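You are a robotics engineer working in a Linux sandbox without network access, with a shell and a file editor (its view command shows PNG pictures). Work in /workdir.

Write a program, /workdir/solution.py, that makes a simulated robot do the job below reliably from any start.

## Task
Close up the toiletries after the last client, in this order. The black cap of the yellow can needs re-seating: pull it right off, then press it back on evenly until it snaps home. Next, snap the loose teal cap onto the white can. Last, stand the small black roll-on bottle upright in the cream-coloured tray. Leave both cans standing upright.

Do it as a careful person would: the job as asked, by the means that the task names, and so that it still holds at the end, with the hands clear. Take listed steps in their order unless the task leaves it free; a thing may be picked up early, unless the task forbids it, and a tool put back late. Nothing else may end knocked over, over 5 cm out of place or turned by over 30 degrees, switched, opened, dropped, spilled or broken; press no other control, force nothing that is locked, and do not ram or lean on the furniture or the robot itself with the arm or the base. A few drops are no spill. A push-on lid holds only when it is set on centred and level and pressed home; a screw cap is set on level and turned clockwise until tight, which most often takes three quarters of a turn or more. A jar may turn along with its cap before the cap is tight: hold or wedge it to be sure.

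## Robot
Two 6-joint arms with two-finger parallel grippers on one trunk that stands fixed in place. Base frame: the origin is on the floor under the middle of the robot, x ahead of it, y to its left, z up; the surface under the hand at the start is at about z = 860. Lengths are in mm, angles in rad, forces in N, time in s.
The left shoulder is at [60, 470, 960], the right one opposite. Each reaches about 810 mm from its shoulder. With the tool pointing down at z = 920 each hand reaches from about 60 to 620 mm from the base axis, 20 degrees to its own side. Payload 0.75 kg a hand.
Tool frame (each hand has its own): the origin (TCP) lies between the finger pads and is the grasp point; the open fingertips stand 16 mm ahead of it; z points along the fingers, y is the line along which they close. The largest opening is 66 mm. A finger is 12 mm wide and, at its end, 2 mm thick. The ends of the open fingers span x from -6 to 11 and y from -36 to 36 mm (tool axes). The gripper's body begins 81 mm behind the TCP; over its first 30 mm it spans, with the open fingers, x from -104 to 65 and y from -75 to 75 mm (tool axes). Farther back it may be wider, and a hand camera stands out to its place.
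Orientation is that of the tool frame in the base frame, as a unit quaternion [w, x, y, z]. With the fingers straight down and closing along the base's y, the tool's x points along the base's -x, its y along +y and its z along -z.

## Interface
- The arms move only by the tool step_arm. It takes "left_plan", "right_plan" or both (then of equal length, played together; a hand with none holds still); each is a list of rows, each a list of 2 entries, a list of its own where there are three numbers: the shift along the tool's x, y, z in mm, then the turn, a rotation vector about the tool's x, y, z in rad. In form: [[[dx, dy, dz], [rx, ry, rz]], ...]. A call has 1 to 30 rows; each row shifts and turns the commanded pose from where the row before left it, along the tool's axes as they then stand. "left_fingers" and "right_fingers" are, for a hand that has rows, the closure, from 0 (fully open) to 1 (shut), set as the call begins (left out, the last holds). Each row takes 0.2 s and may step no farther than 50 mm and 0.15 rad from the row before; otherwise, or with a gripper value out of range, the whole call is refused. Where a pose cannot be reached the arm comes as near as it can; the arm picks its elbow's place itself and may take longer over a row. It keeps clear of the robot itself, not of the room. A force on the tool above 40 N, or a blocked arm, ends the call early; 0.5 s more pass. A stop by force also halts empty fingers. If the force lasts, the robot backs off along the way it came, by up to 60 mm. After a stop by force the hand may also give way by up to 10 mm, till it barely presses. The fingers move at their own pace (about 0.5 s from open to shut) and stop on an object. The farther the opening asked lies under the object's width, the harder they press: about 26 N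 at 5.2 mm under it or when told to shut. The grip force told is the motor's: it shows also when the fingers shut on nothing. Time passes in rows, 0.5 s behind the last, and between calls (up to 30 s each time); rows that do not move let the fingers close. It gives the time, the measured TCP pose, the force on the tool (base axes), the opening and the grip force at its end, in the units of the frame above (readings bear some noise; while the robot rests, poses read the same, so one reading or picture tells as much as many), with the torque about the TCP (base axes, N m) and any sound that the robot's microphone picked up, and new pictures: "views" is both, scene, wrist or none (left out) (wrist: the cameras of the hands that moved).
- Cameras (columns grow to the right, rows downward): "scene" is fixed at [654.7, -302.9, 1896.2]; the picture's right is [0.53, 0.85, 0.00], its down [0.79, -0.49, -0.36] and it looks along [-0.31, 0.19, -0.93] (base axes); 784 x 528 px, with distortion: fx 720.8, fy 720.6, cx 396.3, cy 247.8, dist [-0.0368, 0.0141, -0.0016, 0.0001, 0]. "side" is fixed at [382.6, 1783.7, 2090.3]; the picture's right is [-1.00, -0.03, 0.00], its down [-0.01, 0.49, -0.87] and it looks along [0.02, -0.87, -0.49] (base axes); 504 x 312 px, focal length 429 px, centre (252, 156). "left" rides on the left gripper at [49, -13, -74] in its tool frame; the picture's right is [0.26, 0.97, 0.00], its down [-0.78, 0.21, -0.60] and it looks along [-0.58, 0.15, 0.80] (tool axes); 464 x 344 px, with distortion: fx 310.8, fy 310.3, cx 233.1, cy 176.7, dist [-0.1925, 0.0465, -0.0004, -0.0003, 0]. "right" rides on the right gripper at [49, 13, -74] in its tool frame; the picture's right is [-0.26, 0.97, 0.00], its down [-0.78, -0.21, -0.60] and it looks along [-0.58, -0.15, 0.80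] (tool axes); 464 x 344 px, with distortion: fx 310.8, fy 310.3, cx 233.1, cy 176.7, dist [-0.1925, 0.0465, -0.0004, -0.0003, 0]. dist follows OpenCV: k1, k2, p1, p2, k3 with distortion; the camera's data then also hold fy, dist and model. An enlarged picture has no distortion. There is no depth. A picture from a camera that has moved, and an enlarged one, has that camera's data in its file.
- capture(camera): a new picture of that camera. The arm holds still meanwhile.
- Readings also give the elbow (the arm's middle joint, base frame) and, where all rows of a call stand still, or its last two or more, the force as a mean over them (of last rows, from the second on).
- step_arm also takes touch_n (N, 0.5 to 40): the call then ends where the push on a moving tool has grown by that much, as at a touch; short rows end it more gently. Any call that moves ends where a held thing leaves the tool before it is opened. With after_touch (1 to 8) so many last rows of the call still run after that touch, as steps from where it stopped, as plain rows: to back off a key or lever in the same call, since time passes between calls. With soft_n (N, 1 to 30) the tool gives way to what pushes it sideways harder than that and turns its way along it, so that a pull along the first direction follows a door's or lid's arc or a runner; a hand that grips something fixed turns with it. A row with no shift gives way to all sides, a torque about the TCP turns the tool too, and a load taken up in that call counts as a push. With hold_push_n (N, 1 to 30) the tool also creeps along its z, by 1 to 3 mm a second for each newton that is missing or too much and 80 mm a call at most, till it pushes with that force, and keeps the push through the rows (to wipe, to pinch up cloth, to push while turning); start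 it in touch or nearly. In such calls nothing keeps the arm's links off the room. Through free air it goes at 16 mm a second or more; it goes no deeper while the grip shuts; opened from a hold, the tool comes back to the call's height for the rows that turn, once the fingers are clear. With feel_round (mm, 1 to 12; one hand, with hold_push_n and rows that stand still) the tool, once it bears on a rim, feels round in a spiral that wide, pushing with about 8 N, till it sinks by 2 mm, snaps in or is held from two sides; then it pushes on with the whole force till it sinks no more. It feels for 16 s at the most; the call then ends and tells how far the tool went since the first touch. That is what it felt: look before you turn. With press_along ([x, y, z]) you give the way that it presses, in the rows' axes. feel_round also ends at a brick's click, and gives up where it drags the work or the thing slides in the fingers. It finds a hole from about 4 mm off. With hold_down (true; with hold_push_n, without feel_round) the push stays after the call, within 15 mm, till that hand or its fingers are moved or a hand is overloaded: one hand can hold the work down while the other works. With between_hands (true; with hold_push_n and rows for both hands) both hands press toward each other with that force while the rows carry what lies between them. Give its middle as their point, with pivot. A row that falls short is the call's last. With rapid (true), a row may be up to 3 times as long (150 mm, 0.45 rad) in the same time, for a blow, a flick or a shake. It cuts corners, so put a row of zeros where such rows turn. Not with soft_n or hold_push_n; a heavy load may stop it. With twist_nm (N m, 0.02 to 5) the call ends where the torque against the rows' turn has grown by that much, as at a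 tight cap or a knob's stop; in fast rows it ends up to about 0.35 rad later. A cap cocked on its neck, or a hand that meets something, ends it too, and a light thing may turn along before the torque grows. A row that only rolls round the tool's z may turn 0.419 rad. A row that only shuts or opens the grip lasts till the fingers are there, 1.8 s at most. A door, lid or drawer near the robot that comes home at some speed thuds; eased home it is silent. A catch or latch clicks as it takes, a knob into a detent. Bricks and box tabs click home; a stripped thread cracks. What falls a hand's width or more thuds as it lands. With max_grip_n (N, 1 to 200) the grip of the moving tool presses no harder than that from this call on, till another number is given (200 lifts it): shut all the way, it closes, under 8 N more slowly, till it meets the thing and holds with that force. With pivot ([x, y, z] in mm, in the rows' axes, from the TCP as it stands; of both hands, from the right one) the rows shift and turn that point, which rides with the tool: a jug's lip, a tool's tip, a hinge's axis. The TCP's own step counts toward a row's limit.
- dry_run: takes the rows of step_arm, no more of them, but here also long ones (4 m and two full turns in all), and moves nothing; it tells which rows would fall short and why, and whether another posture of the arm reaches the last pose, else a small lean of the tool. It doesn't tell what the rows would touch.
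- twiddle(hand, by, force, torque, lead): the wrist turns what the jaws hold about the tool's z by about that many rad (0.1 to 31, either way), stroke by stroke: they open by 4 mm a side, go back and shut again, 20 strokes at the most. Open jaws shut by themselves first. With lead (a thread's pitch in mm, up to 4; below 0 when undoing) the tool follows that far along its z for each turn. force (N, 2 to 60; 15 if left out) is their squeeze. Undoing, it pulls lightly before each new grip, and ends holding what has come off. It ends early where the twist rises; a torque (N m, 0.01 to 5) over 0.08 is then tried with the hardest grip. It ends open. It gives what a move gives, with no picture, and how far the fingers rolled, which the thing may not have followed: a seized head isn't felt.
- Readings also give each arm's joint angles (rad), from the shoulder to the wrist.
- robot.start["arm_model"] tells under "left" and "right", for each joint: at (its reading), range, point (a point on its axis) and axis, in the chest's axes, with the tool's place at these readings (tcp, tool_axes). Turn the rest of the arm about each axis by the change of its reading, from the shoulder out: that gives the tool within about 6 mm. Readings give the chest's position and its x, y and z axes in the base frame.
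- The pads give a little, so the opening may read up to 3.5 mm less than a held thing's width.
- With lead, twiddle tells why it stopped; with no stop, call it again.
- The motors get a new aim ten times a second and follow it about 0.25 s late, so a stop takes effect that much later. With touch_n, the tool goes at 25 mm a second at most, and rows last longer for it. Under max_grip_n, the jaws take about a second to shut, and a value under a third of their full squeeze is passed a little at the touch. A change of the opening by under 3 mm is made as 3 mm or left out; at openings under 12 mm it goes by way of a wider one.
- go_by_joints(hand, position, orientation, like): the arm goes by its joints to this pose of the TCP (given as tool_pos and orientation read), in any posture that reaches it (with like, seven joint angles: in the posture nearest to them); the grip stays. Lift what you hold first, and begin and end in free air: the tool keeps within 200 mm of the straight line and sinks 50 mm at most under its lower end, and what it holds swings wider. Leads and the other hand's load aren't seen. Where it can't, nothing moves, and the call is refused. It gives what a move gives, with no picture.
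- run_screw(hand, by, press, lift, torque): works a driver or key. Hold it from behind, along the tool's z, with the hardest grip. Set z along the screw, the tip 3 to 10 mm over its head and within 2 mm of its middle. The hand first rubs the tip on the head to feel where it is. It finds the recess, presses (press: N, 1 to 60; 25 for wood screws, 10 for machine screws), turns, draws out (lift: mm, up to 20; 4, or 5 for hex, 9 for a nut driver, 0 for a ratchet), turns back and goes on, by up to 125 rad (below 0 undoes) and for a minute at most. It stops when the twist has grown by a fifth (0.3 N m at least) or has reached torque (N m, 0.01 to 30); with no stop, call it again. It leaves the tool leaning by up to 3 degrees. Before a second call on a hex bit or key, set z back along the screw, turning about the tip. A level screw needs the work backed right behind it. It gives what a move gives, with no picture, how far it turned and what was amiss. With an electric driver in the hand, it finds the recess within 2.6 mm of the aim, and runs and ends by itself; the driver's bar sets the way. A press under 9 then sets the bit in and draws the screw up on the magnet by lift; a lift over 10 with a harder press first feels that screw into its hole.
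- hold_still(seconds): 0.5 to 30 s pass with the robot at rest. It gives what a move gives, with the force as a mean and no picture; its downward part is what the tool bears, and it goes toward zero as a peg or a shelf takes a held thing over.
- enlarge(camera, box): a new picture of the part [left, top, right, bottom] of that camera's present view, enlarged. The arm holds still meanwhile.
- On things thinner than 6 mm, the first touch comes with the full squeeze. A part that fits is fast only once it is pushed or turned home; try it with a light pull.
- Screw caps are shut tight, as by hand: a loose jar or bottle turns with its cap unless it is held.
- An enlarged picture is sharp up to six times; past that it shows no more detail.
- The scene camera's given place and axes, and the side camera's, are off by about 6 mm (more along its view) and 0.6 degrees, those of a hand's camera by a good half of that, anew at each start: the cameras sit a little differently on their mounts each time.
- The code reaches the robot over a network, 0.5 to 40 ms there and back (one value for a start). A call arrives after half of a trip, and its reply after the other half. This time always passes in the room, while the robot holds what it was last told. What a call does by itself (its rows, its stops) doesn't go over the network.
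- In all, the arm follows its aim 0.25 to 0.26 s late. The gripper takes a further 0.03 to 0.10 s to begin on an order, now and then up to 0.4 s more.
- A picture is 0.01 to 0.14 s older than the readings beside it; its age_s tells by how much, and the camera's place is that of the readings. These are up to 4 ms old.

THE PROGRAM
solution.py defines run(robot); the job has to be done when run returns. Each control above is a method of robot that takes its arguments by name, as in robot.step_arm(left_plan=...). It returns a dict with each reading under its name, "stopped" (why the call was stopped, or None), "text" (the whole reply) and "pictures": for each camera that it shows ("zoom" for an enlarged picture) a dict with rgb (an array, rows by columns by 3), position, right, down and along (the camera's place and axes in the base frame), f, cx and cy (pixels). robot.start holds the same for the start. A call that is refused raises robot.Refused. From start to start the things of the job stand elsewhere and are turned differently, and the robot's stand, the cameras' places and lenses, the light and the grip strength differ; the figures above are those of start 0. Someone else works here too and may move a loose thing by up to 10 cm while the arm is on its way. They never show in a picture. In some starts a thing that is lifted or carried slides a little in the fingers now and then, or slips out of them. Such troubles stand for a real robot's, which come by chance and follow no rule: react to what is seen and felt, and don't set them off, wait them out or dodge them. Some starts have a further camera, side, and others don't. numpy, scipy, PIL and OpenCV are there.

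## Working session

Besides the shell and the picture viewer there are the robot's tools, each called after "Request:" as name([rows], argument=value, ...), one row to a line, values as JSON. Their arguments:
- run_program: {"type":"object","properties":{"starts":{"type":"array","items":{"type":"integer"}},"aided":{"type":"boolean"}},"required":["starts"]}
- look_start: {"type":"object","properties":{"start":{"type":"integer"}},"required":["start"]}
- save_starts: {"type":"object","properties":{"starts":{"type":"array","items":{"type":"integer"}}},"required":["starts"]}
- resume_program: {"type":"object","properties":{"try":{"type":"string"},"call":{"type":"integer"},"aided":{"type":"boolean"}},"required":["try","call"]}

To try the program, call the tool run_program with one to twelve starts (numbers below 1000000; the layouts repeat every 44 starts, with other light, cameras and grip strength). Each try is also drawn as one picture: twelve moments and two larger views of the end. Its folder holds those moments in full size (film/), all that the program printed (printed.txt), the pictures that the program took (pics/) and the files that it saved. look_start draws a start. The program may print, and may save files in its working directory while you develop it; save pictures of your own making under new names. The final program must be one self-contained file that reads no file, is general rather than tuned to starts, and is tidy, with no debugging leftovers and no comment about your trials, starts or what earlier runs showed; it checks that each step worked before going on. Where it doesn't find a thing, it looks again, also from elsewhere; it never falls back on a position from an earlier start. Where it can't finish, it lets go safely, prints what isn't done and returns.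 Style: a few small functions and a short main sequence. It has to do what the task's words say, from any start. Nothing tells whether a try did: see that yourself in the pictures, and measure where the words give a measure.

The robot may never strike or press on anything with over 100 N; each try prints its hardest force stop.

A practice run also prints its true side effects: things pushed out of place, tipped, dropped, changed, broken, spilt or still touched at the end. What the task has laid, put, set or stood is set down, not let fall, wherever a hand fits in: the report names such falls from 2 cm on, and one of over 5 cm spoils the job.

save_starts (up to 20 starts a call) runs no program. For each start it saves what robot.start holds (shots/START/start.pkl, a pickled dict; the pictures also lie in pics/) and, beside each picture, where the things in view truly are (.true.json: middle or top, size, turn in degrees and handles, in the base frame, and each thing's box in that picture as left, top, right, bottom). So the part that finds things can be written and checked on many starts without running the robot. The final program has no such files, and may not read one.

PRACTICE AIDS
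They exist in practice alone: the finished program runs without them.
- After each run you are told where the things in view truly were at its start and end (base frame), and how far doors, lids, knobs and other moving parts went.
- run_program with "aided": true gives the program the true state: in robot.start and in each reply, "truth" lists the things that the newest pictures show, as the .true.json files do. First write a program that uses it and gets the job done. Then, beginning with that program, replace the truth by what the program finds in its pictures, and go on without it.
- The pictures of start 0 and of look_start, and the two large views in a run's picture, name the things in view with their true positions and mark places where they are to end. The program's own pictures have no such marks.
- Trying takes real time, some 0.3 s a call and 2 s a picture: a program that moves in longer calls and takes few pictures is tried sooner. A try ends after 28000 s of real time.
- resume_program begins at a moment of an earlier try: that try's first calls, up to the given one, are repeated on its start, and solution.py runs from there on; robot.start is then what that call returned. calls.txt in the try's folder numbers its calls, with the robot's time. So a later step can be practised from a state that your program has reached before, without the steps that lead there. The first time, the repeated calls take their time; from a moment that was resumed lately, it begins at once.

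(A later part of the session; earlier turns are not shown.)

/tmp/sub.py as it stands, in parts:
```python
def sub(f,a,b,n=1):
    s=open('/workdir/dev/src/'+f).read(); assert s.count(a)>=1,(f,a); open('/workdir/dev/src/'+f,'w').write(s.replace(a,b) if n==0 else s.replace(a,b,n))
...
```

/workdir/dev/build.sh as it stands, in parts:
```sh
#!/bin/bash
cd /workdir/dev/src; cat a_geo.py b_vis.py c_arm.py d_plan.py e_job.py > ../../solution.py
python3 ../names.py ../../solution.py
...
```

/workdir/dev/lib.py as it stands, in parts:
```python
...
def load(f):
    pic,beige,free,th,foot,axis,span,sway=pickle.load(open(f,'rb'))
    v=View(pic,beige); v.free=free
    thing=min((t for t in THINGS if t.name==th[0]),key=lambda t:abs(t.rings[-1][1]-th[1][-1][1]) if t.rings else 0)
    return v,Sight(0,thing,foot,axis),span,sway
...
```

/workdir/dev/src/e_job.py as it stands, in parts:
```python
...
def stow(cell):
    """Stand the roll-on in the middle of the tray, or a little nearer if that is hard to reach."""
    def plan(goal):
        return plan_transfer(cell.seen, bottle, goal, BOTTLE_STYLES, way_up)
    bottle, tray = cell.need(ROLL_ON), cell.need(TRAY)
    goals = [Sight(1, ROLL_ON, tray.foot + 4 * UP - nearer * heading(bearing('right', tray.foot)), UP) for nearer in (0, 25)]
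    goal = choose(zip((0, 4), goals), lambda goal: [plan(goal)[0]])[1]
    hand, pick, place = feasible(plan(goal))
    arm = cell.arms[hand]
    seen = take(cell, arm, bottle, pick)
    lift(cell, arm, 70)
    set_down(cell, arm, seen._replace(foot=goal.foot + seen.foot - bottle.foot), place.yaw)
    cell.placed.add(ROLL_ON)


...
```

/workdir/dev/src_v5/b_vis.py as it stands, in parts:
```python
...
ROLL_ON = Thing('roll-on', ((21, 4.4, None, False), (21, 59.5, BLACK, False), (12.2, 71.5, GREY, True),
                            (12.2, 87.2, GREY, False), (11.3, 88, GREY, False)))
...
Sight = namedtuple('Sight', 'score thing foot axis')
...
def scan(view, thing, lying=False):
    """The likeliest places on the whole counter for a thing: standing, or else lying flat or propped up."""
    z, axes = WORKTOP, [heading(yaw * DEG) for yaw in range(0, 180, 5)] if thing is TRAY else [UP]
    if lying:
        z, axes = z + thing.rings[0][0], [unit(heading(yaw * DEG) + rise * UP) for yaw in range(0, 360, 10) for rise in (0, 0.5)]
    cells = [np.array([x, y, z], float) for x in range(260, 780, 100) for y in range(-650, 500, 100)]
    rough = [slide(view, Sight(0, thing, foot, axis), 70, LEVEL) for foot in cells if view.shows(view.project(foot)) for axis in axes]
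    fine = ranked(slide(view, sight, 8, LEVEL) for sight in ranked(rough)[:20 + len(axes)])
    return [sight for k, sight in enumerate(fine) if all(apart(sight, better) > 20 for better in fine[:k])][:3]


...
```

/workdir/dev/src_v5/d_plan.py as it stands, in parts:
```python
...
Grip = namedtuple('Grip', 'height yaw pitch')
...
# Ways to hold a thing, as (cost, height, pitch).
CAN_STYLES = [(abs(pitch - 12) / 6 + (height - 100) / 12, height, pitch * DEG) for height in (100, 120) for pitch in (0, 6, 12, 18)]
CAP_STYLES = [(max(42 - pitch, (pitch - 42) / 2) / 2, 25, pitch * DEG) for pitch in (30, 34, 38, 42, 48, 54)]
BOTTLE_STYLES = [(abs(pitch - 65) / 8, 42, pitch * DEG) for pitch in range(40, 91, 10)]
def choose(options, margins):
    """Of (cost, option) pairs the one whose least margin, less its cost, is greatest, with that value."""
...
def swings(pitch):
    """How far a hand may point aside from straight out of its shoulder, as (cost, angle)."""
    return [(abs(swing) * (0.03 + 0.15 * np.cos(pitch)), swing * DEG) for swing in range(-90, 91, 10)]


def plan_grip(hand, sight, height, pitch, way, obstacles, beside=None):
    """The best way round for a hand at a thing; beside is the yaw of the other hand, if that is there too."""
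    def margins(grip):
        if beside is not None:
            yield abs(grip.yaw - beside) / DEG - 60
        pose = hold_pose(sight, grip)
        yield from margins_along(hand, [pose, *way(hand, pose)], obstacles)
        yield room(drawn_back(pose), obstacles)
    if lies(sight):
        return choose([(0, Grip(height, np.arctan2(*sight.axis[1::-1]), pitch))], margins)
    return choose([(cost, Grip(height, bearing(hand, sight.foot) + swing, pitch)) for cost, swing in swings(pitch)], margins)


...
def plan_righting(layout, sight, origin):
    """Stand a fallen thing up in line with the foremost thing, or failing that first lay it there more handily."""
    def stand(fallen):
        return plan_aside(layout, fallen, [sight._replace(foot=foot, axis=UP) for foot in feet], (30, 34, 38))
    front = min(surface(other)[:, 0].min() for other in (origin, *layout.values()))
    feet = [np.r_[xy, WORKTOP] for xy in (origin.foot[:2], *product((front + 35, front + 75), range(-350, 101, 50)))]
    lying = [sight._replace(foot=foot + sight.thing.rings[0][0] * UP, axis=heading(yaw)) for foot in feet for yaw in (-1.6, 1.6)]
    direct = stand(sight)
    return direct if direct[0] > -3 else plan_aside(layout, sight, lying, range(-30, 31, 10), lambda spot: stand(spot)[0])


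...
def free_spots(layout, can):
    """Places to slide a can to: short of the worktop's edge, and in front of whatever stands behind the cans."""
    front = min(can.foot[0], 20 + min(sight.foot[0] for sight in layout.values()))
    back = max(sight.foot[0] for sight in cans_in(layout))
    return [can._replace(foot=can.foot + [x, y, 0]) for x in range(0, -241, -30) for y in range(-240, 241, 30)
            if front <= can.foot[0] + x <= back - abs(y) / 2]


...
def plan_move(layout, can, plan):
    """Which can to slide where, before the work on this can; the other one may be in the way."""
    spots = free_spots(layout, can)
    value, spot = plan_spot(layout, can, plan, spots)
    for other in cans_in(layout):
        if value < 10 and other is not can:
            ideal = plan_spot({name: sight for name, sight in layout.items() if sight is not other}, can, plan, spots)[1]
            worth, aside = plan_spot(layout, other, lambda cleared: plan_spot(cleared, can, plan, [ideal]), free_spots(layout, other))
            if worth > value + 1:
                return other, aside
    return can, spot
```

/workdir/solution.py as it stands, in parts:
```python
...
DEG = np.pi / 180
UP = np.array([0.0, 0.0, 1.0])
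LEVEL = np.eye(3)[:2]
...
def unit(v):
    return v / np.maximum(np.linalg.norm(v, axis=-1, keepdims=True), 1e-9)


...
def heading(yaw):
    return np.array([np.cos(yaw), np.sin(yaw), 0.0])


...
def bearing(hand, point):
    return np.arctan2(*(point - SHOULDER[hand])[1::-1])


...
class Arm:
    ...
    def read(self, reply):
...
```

```bash
cd /workdir; python3 - <<'EOF'
exec(open('/workdir/dev/sub.py').read())
sub('b_vis.py',"""        z, axes = z + thing.rings[0][0], [unit(heading(yaw * DEG) + rise * UP) for yaw in range(0, 360, 10) for rise in (0, 0.5)]
""","""        z += thing.rings[0][0]
        axes = [unit(heading(yaw * DEG) + rise * UP) for yaw in range(0, 360, 10) for rise in (0, 0.5)]
""")
sub('b_vis.py',"""70, LEVEL) for foot in cells if view.shows""","""70, LEVEL)
             for foot in cells if view.shows""")
sub('d_plan.py',"""height, pitch * DEG) for height in (100, 120)""","""height, pitch * DEG)
              for height in (100, 120)""")
sub('d_plan.py',"""    return choose([(cost, Grip(height, bearing(hand, sight.foot) + swing, pitch)) for cost, swing in swings(pitch)], margins)
""","""    straight = bearing(hand, sight.foot)
    return choose([(cost, Grip(height, straight + swing, pitch)) for cost, swing in swings(pitch)], margins)
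""")
sub('d_plan.py',"""axis=heading(yaw)) for foot in feet""","""axis=heading(yaw))
             for foot in feet""")
sub('d_plan.py',"""[ideal]), free_spots(layout, other))""","""[ideal]),
                                     free_spots(layout, other))""")
sub('e_job.py',"""    goals = [Sight(1, ROLL_ON, tray.foot + 4 * UP - nearer * heading(bearing('right', tray.foot)), UP) for nearer in (0, 25)]
""","""    outward = heading(bearing('right', tray.foot))
    goals = [Sight(1, ROLL_ON, tray.foot + 4 * UP - nearer * outward, UP) for nearer in (0, 25)]
""")
EOF
dev/build.sh; rm -rf dev/src_v5; cp -r dev/src dev/src_v5; cp solution.py dev/solution_clean_v5.py; md5sum solution.py
```

```text
undefined: [] unused: []
1276 /workdir/solution.py
4826623010d5aabca50ad50476e0db75  solution.py
```

Request:
run_program(starts=[3102,3106,3110,3114,3118,3122,3126,3130,3134,3138,3142,3147])

```text
start 3102: the program ran to its end; ended at 152 s after 121 calls; force stops 0; side effects: none; picture: runs/043_start3102/film.png
truly, at the start (base frame, mm): mousse can middle [510.0, -119.0, 950.0], turned -101.0 degrees; dry shampoo can middle [578.0, 163.0, 950.0], turned 92.0 degrees; roll on bottle middle [466.0, -409.0, 904.0], turned 95.0 degrees; sorting tray top [484.0, -282.0, 864.0], turned -90.0 degrees; mousse cap middle [510.0, -119.0, 1035.0], turned -101.0 degrees; dry shampoo cap middle [490.0, 180.0, 884.0], turned -90.0 degrees; sorting tray middle [484.0, -282.0, 882.0], turned -90.0 degrees
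truly, at the end (base frame, mm): mousse can middle [512.0, -121.0, 950.0], turned -101.0 degrees; dry shampoo can middle [576.0, 164.0, 950.0], turned 93.0 degrees; roll on bottle middle [487.0, -278.0, 908.0], turned 51.0 degrees; sorting tray top [484.0, -282.0, 864.0], turned -90.0 degrees
truly, parts that move: battery charger switch turns from 0 (shut) to 20 (open) degrees: 0 at the start, 0 to 0 on the way, 0 at the end; charger contact spring slides from 0 (shut) to 5 (open) mm: -0 at the start, -0 to -0 on the way, -0 at the end; wax warmer dial turns from 0 (shut) to 240 (open) degrees: 0 at the start, 0 to 0 on the way, 0 at the end; water flosser switch turns from 0 (shut) to 20 (open) degrees: -0 at the start, -0 to -0 on the way, -0 at the end
All done

start 3106: the program ran to its end; ended at 140 s after 117 calls; force stops 0; side effects: none; picture: runs/043_start3106/film.png
truly, at the start (base frame, mm): mousse can middle [442.0, 18.0, 950.0], turned -133.0 degrees; dry shampoo can middle [493.0, 185.0, 950.0], turned 135.0 degrees; roll on bottle middle [276.0, -450.0, 904.0], turned 156.0 degrees; sorting tray top [465.0, -193.0, 864.0], turned 66.0 degrees; bath sponge middle [400.0, -450.0, 876.0]; mousse cap middle [442.0, 18.0, 1035.0], turned -133.0 degrees; dry shampoo cap middle [390.0, 230.0, 884.0], turned -90.0 degrees; sorting tray middle [465.0, -193.0, 882.0], turned 66.0 degrees; glass cloth middle [652.0, -482.0, 863.0], its own corners [[534.0, -376.0, 863.0], [544.0, -593.0, 863.0], [763.0, -584.0, 863.0], [754.0, -367.0, 863.0]], 100% lying open; rechargeable battery middle [630.0, 88.0, 885.0], turned -90.0 degrees
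truly, at the end (base frame, mm): mousse can middle [442.0, 17.0, 950.0], turned -133.0 degrees; dry shampoo can middle [491.0, 184.0, 950.0], turned 136.0 degrees; roll on bottle middle [469.0, -191.0, 908.0], turned -117.0 degrees; sorting tray top [465.0, -193.0, 864.0], turned 66.0 degrees; mousse cap middle [442.0, 17.0, 1035.0], turned -132.0 degrees; dry shampoo cap middle [491.0, 184.0, 1035.0], turned -66.0 degrees
truly, parts that move: wax warmer dial turns from 0 (shut) to 240 (open) degrees: 0 at the start, 0 to 0 on the way, 0 at the end; battery charger switch turns from 0 (shut) to 20 (open) degrees: 0 at the start, 0 to 0 on the way, 0 at the end; charger contact spring slides from 0 (shut) to 5 (open) mm: -0 at the start, -0 to -0 on the way, -0 at the end; water flosser switch turns from 0 (shut) to 20 (open) degrees: -0 at the start, -0 to -0 on the way, -0 at the end
All done

start 3110: the program ran to its end; ended at 207 s after 161 calls; force stops 0; side effects: none; picture: runs/043_start3110/film.png
truly, at the start (base frame, mm): mousse can middle [516.0, -10.0, 950.0], turned -130.0 degrees; dry shampoo can middle [561.0, 94.0, 950.0], turned 147.0 degrees; roll on bottle middle [313.0, -437.0, 904.0], turned 134.0 degrees; sorting tray top [540.0, -275.0, 864.0], turned 30.0 degrees; mousse cap middle [516.0, -10.0, 1035.0], turned -130.0 degrees; dry shampoo cap middle [390.0, 180.0, 884.0], turned -90.0 degrees; sorting tray middle [540.0, -275.0, 882.0], turned 30.0 degrees; wax tin middle [620.0, 200.0, 895.0], turned -90.0 degrees; bath sponge middle [400.0, -500.0, 876.0]; rechargeable battery middle [630.0, 38.0, 885.0], turned -90.0 degrees
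truly, at the end (base frame, mm): mousse can middle [523.0, -12.0, 950.0], turned -130.0 degrees; dry shampoo can middle [560.0, 93.0, 950.0], turned 147.0 degrees; roll on bottle middle [541.0, -273.0, 908.0], turned -173.0 degrees; sorting tray top [540.0, -275.0, 864.0], turned 30.0 degrees
truly, parts that move: battery charger switch turns from 0 (shut) to 20 (open) degrees: 0 at the start, 0 to 0 on the way, 0 at the end; wax warmer dial turns from 0 (shut) to 240 (open) degrees: 0 at the start, 0 to 0 on the way, 0 at the end; charger contact spring slides from 0 (shut) to 5 (open) mm: -0 at the start, -0 to -0 on the way, -0 at the end; water flosser switch turns from 0 (shut) to 20 (open) degrees: -0 at the start, -0 to -0 on the way, -0 at the end
All done

start 3114: the program ran to its end; ended at 227 s after 155 calls; force stops 0; side effects: none; picture: runs/043_start3114/film.png
truly, at the start (base frame, mm): mousse can middle [570.0, 23.0, 950.0], turned 1.0 degrees; dry shampoo can middle [486.0, 128.0, 950.0], turned 138.0 degrees; roll on bottle middle [383.0, -500.0, 904.0], turned -86.0 degrees; sorting tray top [451.0, -194.0, 864.0], turned -109.0 degrees; bath sponge middle [450.0, -450.0, 876.0]; mousse cap middle [570.0, 23.0, 1035.0], turned 1.0 degrees; dry shampoo cap middle [440.0, 230.0, 884.0], turned -90.0 degrees; sorting tray middle [451.0, -194.0, 882.0], turned -109.0 degrees; glass cloth middle [702.0, -482.0, 863.0], its own corners [[584.0, -376.0, 863.0], [594.0, -593.0, 863.0], [813.0, -584.0, 863.0], [804.0, -367.0, 863.0]], 100% lying open
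truly, at the end (base frame, mm): mousse can middle [574.0, 25.0, 950.0], turned -1.0 degrees; dry shampoo can middle [484.0, 129.0, 950.0], turned 137.0 degrees; roll on bottle middle [460.0, -192.0, 908.0], turned -47.0 degrees; sorting tray top [451.0, -194.0, 864.0], turned -109.0 degrees; dry shampoo cap middle [484.0, 129.0, 1035.0], turned -69.0 degrees
truly, parts that move: wax warmer dial turns from 0 (shut) to 240 (open) degrees: 0 at the start, 0 to 0 on the way, 0 at the end; battery charger switch turns from 0 (shut) to 20 (open) degrees: 0 at the start, 0 to 0 on the way, 0 at the end; charger contact spring slides from 0 (shut) to 5 (open) mm: -0 at the start, -0 to -0 on the way, -0 at the end
All done

start 3118: the program ran to its end; ended at 173 s after 132 calls; force stops 0; side effects: none; picture: runs/043_start3118/film.png
truly, at the start (base frame, mm): mousse can middle [450.0, -6.0, 950.0], turned -145.0 degrees; dry shampoo can middle [506.0, 119.0, 950.0], turned -153.0 degrees; roll on bottle middle [325.0, -409.0, 904.0], turned 77.0 degrees; sorting tray top [532.0, -228.0, 864.0], turned 79.0 degrees; mousse cap middle [450.0, -6.0, 1035.0], turned -145.0 degrees; dry shampoo cap middle [390.0, 180.0, 884.0], turned -90.0 degrees; sorting tray middle [532.0, -228.0, 882.0], turned 79.0 degrees; wax tin middle [620.0, 200.0, 895.0], turned -90.0 degrees; rechargeable battery middle [630.0, 38.0, 885.0], turned -90.0 degrees
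truly, at the end (base frame, mm): mousse can middle [451.0, -7.0, 950.0], turned -147.0 degrees; dry shampoo can middle [506.0, 119.0, 950.0], turned -154.0 degrees; roll on bottle middle [531.0, -226.0, 908.0], turned 77.0 degrees; sorting tray top [532.0, -228.0, 864.0], turned 79.0 degrees; mousse cap middle [451.0, -7.0, 1035.0], turned -147.0 degrees
truly, parts that move: battery charger switch turns from 0 (shut) to 20 (open) degrees: 0 at the start, 0 to 0 on the way, 0 at the end; wax warmer dial turns from 0 (shut) to 240 (open) degrees: 0 at the start, 0 to 0 on the way, 0 at the end; lipstick drawer slides from 0 (shut) to 400 (open) mm: 0 at the start, 0 to 0 on the way, 0 at the end; water flosser switch turns from 0 (shut) to 20 (open) degrees: -0 at the start, -0 to -0 on the way, -0 at the end
Setback: the teal cap may have been moved
All done

start 3122: the program ran to its end; ended at 300 s after 193 calls; force stops 0; side effects: none; picture: runs/043_start3122/film.png
truly, at the start (base frame, mm): mousse can middle [538.0, -118.0, 950.0], turned -84.0 degrees; dry shampoo can middle [471.0, 26.0, 950.0], turned -132.0 degrees; roll on bottle middle [397.0, -397.0, 904.0], turned -67.0 degrees; sorting tray top [364.0, -165.0, 864.0], turned -82.0 degrees; sorting tray middle [364.0, -165.0, 882.0], turned -82.0 degrees; mousse cap middle [538.0, -118.0, 1035.0], turned -84.0 degrees; dry shampoo cap middle [440.0, 180.0, 884.0], turned -90.0 degrees; bath sponge middle [450.0, -500.0, 876.0]; teal gel nail stand middle [630.0, 400.0, 873.0], turned -90.0 degrees
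truly, at the end (base frame, mm): mousse can middle [539.0, -118.0, 950.0], turned -83.0 degrees; dry shampoo can middle [470.0, 28.0, 950.0], turned -131.0 degrees; roll on bottle middle [366.0, -170.0, 908.0], turned -16.0 degrees; sorting tray top [364.0, -165.0, 864.0], turned -82.0 degrees; sorting tray middle [364.0, -165.0, 882.0], turned -82.0 degrees; dry shampoo cap middle [470.0, 28.0, 1035.0], turned -76.0 degrees
truly, parts that move: wax warmer dial turns from 0 (shut) to 240 (open) degrees: 0 at the start, 0 to 0 on the way, 0 at the end; battery charger switch turns from 0 (shut) to 20 (open) degrees: 0 at the start, 0 to 0 on the way, 0 at the end; charger contact spring slides from 0 (shut) to 5 (open) mm: -0 at the start, -0 to -0 on the way, -0 at the end; water flosser switch turns from 0 (shut) to 20 (open) degrees: -0 at the start, -0 to -0 on the way, -0 at the end
Setback: the white can may have been moved
All done

start 3126: the program ran to its end; ended at 230 s after 159 calls; force stops 0; side effects: none; picture: runs/043_start3126/film.png
truly, at the start (base frame, mm): mousse can middle [511.0, -78.0, 950.0], turned 68.0 degrees; dry shampoo can middle [506.0, 45.0, 950.0], turned 116.0 degrees; roll on bottle middle [262.0, -512.0, 904.0], turned -151.0 degrees; sorting tray top [496.0, -322.0, 864.0], turned -178.0 degrees; mousse cap middle [511.0, -78.0, 1035.0], turned 68.0 degrees; sorting tray middle [496.0, -322.0, 882.0], turned -178.0 degrees; pumice stone middle [580.0, 590.0, 872.0], turned -75.0 degrees; teal gel nail stand middle [580.0, 350.0, 873.0], turned -90.0 degrees; dry shampoo cap middle [390.0, 130.0, 884.0], turned -90.0 degrees; red gel nail stand middle [630.0, 450.0, 873.0], turned -90.0 degrees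; rechargeable battery middle [630.0, -76.0, 885.0], turned -90.0 degrees
truly, at the end (base frame, mm): mousse can middle [510.0, -77.0, 950.0], turned 69.0 degrees; dry shampoo can middle [501.0, 47.0, 950.0], turned 116.0 degrees; roll on bottle middle [501.0, -326.0, 908.0], turned -72.0 degrees; sorting tray top [496.0, -322.0, 864.0], turned -178.0 degrees
truly, parts that move: battery charger switch turns from 0 (shut) to 20 (open) degrees: 0 at the start, 0 to 0 on the way, 0 at the end; wax warmer dial turns from 0 (shut) to 240 (open) degrees: 0 at the start, 0 to 0 on the way, 0 at the end; charger contact spring slides from 0 (shut) to 5 (open) mm: -0 at the start, -0 to -0 on the way, -0 at the end
All done

start 3130: the program ran to its end; ended at 156 s after 122 calls; force stops 0; side effects: none; picture: runs/043_start3130/film.png
truly, at the start (base frame, mm): mousse can middle [553.0, -1.0, 950.0], turned 48.0 degrees; dry shampoo can middle [603.0, 177.0, 950.0], turned 1.0 degrees; roll on bottle middle [483.0, -300.0, 904.0], turned -24.0 degrees; sorting tray top [461.0, -163.0, 864.0], turned 88.0 degrees; bath sponge middle [500.0, -450.0, 876.0]; mousse cap middle [553.0, -1.0, 1035.0], turned 48.0 degrees; dry shampoo cap middle [490.0, 230.0, 884.0], turned -90.0 degrees; sorting tray middle [461.0, -163.0, 882.0], turned 88.0 degrees
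truly, at the end (base frame, mm): mousse can middle [554.0, 0.0, 950.0], turned 49.0 degrees; dry shampoo can middle [603.0, 179.0, 950.0], turned 2.0 degrees; roll on bottle middle [466.0, -161.0, 908.0], turned -69.0 degrees; sorting tray top [461.0, -163.0, 864.0], turned 88.0 degrees
truly, parts that move: wax warmer dial turns from 0 (shut) to 240 (open) degrees: 0 at the start, 0 to 0 on the way, 0 at the end; battery charger switch turns from 0 (shut) to 20 (open) degrees: 0 at the start, 0 to 0 on the way, 0 at the end; charger contact spring slides from 0 (shut) to 5 (open) mm: -0 at the start, -0 to -0 on the way, -0 at the end
All done

start 3134: the program ran to its end; ended at 216 s after 160 calls; force stops 0; side effects: none; picture: runs/043_start3134/film.png
truly, at the start (base frame, mm): mousse can middle [523.0, -78.0, 950.0], turned -51.0 degrees; dry shampoo can middle [514.0, 35.0, 950.0], turned -110.0 degrees; roll on bottle middle [262.0, -359.0, 904.0], turned 158.0 degrees; sorting tray top [515.0, -291.0, 864.0], turned 78.0 degrees; mousse cap middle [523.0, -78.0, 1035.0], turned -51.0 degrees; dry shampoo cap middle [390.0, 180.0, 884.0], turned -90.0 degrees; sorting tray middle [515.0, -291.0, 882.0], turned 78.0 degrees; bath sponge middle [400.0, -500.0, 876.0]; wax tin middle [620.0, 200.0, 895.0], turned -90.0 degrees; rechargeable battery middle [630.0, 38.0, 885.0], turned -90.0 degrees; rechargeable battery middle [630.0, -26.0, 885.0], turned -90.0 degrees; electric toothbrush middle [700.0, -180.0, 971.0], turned -90.0 degrees
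truly, at the end (base frame, mm): mousse can middle [524.0, -77.0, 950.0], turned -52.0 degrees; dry shampoo can middle [516.0, 37.0, 950.0], turned -110.0 degrees; roll on bottle middle [514.0, -294.0, 908.0], turned -170.0 degrees; sorting tray top [515.0, -291.0, 864.0], turned 78.0 degrees
truly, parts that move: battery charger switch turns from 0 (shut) to 20 (open) degrees: 0 at the start, 0 to 0 on the way, 0 at the end; charger contact spring slides from 0 (shut) to 5 (open) mm: -0 at the start, -0 to -0 on the way, -0 at the end; wax warmer dial turns from 0 (shut) to 240 (open) degrees: 0 at the start, 0 to 0 on the way, 0 at the end; lipstick drawer slides from 0 (shut) to 400 (open) mm: 0 at the start, 0 to 0 on the way, 0 at the end; water flosser switch turns from 0 (shut) to 20 (open) degrees: -0 at the start, -0 to -0 on the way, -0 at the end
All done

start 3138: the program ran to its end; ended at 151 s after 115 calls; force stops 0; side effects: none; picture: runs/043_start3138/film.png
truly, at the start (base frame, mm): mousse can middle [460.0, -140.0, 950.0], turned 36.0 degrees; dry shampoo can middle [473.0, 3.0, 950.0], turned -63.0 degrees; roll on bottle middle [336.0, -559.0, 904.0], turned 21.0 degrees; sorting tray top [406.0, -310.0, 864.0], turned -177.0 degrees; mousse cap middle [460.0, -140.0, 1035.0], turned 36.0 degrees; sorting tray middle [406.0, -310.0, 882.0], turned -177.0 degrees
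truly, at the end (base frame, mm): mousse can middle [460.0, -140.0, 950.0], turned 36.0 degrees; dry shampoo can middle [472.0, 3.0, 950.0], turned -62.0 degrees; roll on bottle middle [407.0, -299.0, 908.0], turned 64.0 degrees; sorting tray top [406.0, -310.0, 864.0], turned -177.0 degrees; mousse cap middle [460.0, -140.0, 1035.0], turned 35.0 degrees
truly, parts that move: battery charger switch turns from 0 (shut) to 20 (open) degrees: 0 at the start, 0 to 0 on the way, 0 at the end; wax warmer dial turns from 0 (shut) to 240 (open) degrees: 0 at the start, 0 to 0 on the way, 0 at the end; charger contact spring slides from 0 (shut) to 5 (open) mm: -0 at the start, -0 to -0 on the way, -0 at the end; battery drawer slides from 0 (shut) to 400 (open) mm: 0 at the start, 0 to 0 on the way, 0 at the end; lipstick drawer slides from 0 (shut) to 400 (open) mm: 0 at the start, 0 to 0 on the way, 0 at the end; water flosser switch turns from 0 (shut) to 20 (open) degrees: -0 at the start, -0 to -0 on the way, -0 at the end
All done

start 3142: the program ran to its end; ended at 217 s after 153 calls; force stops 0; side effects: none; picture: runs/043_start3142/film.png
truly, at the start (base frame, mm): mousse can middle [497.0, -67.0, 950.0], turned -84.0 degrees; dry shampoo can middle [571.0, 18.0, 950.0], turned -153.0 degrees; roll on bottle middle [347.0, -407.0, 904.0], turned -43.0 degrees; sorting tray top [592.0, -255.0, 864.0], turned -103.0 degrees; mousse cap middle [497.0, -67.0, 1035.0], turned -84.0 degrees; dry shampoo cap middle [440.0, 180.0, 884.0], turned -90.0 degrees; sorting tray middle [592.0, -255.0, 882.0], turned -103.0 degrees
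truly, at the end (base frame, mm): mousse can middle [499.0, -68.0, 950.0], turned -85.0 degrees; dry shampoo can middle [571.0, 18.0, 950.0], turned -154.0 degrees; roll on bottle middle [592.0, -257.0, 908.0], turned 26.0 degrees; sorting tray top [592.0, -255.0, 864.0], turned -103.0 degrees
truly, parts that move: wax warmer dial turns from 0 (shut) to 240 (open) degrees: 0 at the start, 0 to 0 on the way, 0 at the end; battery charger switch turns from 0 (shut) to 20 (open) degrees: 0 at the start, 0 to 0 on the way, 0 at the end; charger contact spring slides from 0 (shut) to 5 (open) mm: -0 at the start, -0 to -0 on the way, -0 at the end; lipstick drawer slides from 0 (shut) to 400 (open) mm: 0 at the start, 0 to 0 on the way, 0 at the end; water flosser switch turns from 0 (shut) to 20 (open) degrees: -0 at the start, -0 to -0 on the way, -0 at the end
All done

start 3147: the program ran to its end; ended at 239 s after 153 calls; force stops 0; side effects: none; picture: runs/043_start3147/film.png
truly, at the start (base frame, mm): mousse can middle [611.0, -146.0, 950.0], turned -171.0 degrees; dry shampoo can middle [476.0, 54.0, 950.0], turned 43.0 degrees; roll on bottle middle [392.0, -383.0, 904.0], turned -97.0 degrees; sorting tray top [435.0, -231.0, 864.0], turned -6.0 degrees; sorting tray middle [435.0, -231.0, 882.0], turned -6.0 degrees; dry shampoo cap middle [440.0, 180.0, 884.0], turned -90.0 degrees; mousse cap middle [611.0, -146.0, 1035.0], turned -171.0 degrees; bath sponge middle [450.0, -500.0, 876.0]
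truly, at the end (base frame, mm): mousse can middle [617.0, -146.0, 950.0], turned -172.0 degrees; dry shampoo can middle [475.0, 56.0, 950.0], turned 44.0 degrees; roll on bottle middle [438.0, -229.0, 908.0], turned -140.0 degrees; sorting tray top [435.0, -231.0, 864.0], turned -6.0 degrees; dry shampoo cap middle [475.0, 56.0, 1035.0], turned -74.0 degrees
truly, parts that move: battery charger switch turns from 0 (shut) to 20 (open) degrees: 0 at the start, 0 to 0 on the way, 0 at the end; water flosser switch turns from 0 (shut) to 20 (open) degrees: -0 at the start, -0 to -0 on the way, -0 at the end; charger contact spring slides from 0 (shut) to 5 (open) mm: -0 at the start, -0 to -0 on the way, -0 at the end; wax warmer dial turns from 0 (shut) to 240 (open) degrees: 0 at the start, 0 to 0 on the way, 0 at the end
All done
```

```bash
cd /workdir; head -3 runs/043_start3102/calls.txt | cut -c1-200; grep -c . runs/043_start3102/calls.txt; for d in runs/043_*; do echo -n "$d: "; grep -o -h -E "pop|snap|thud" $d/calls.txt | tr '\n' ' '; cmp -s $d/solution.py solution.py && echo same; done
cat > dev/ends.py <<'EOF'
import cv2,glob,numpy as np,json,sys
ims=[]
for d in sorted(glob.glob(f'/workdir/runs/{sys.argv[1]}_*')):
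    f=sorted(glob.glob(d+'/pics/*scene*.png'))[-1]; c=json.load(open(f[:-4]+'.json'))
    p=np.array([490,-80,950.])-c['position']; u=c['cx']+c['f']*(p@c['right'])/(p@c['along']); v=c['cy']+c['f']*(p@c['down'])/(p@c['along'])
    im=np.pad(cv2.imread(f),((300,300),(300,300),(0,0)))[int(v)+100:int(v)+500,int(u)+80:int(u)+520].copy()
    cv2.putText(im,d.split('_')[-1],(5,20),0,0.6,(0,0,255),2); ims.append(im)
cv2.imwrite('/tmp/m.png',np.vstack([np.hstack(ims[i:i+4]) for i in range(0,12,4)]))
EOF
python3 dev/ends.py 043
```

```text
1 1.9 s go_by_joints
2 3.3 s go_by_joints
3 3.3 s capture
121
runs/043_start3102: same
runs/043_start3106: same
runs/043_start3110: same
runs/043_start3114: same
runs/043_start3118: same
runs/043_start3122: same
runs/043_start3126: same
runs/043_start3130: same
runs/043_start3134: same
runs/043_start3138: same
runs/043_start3142: same
runs/043_start3147: same
```

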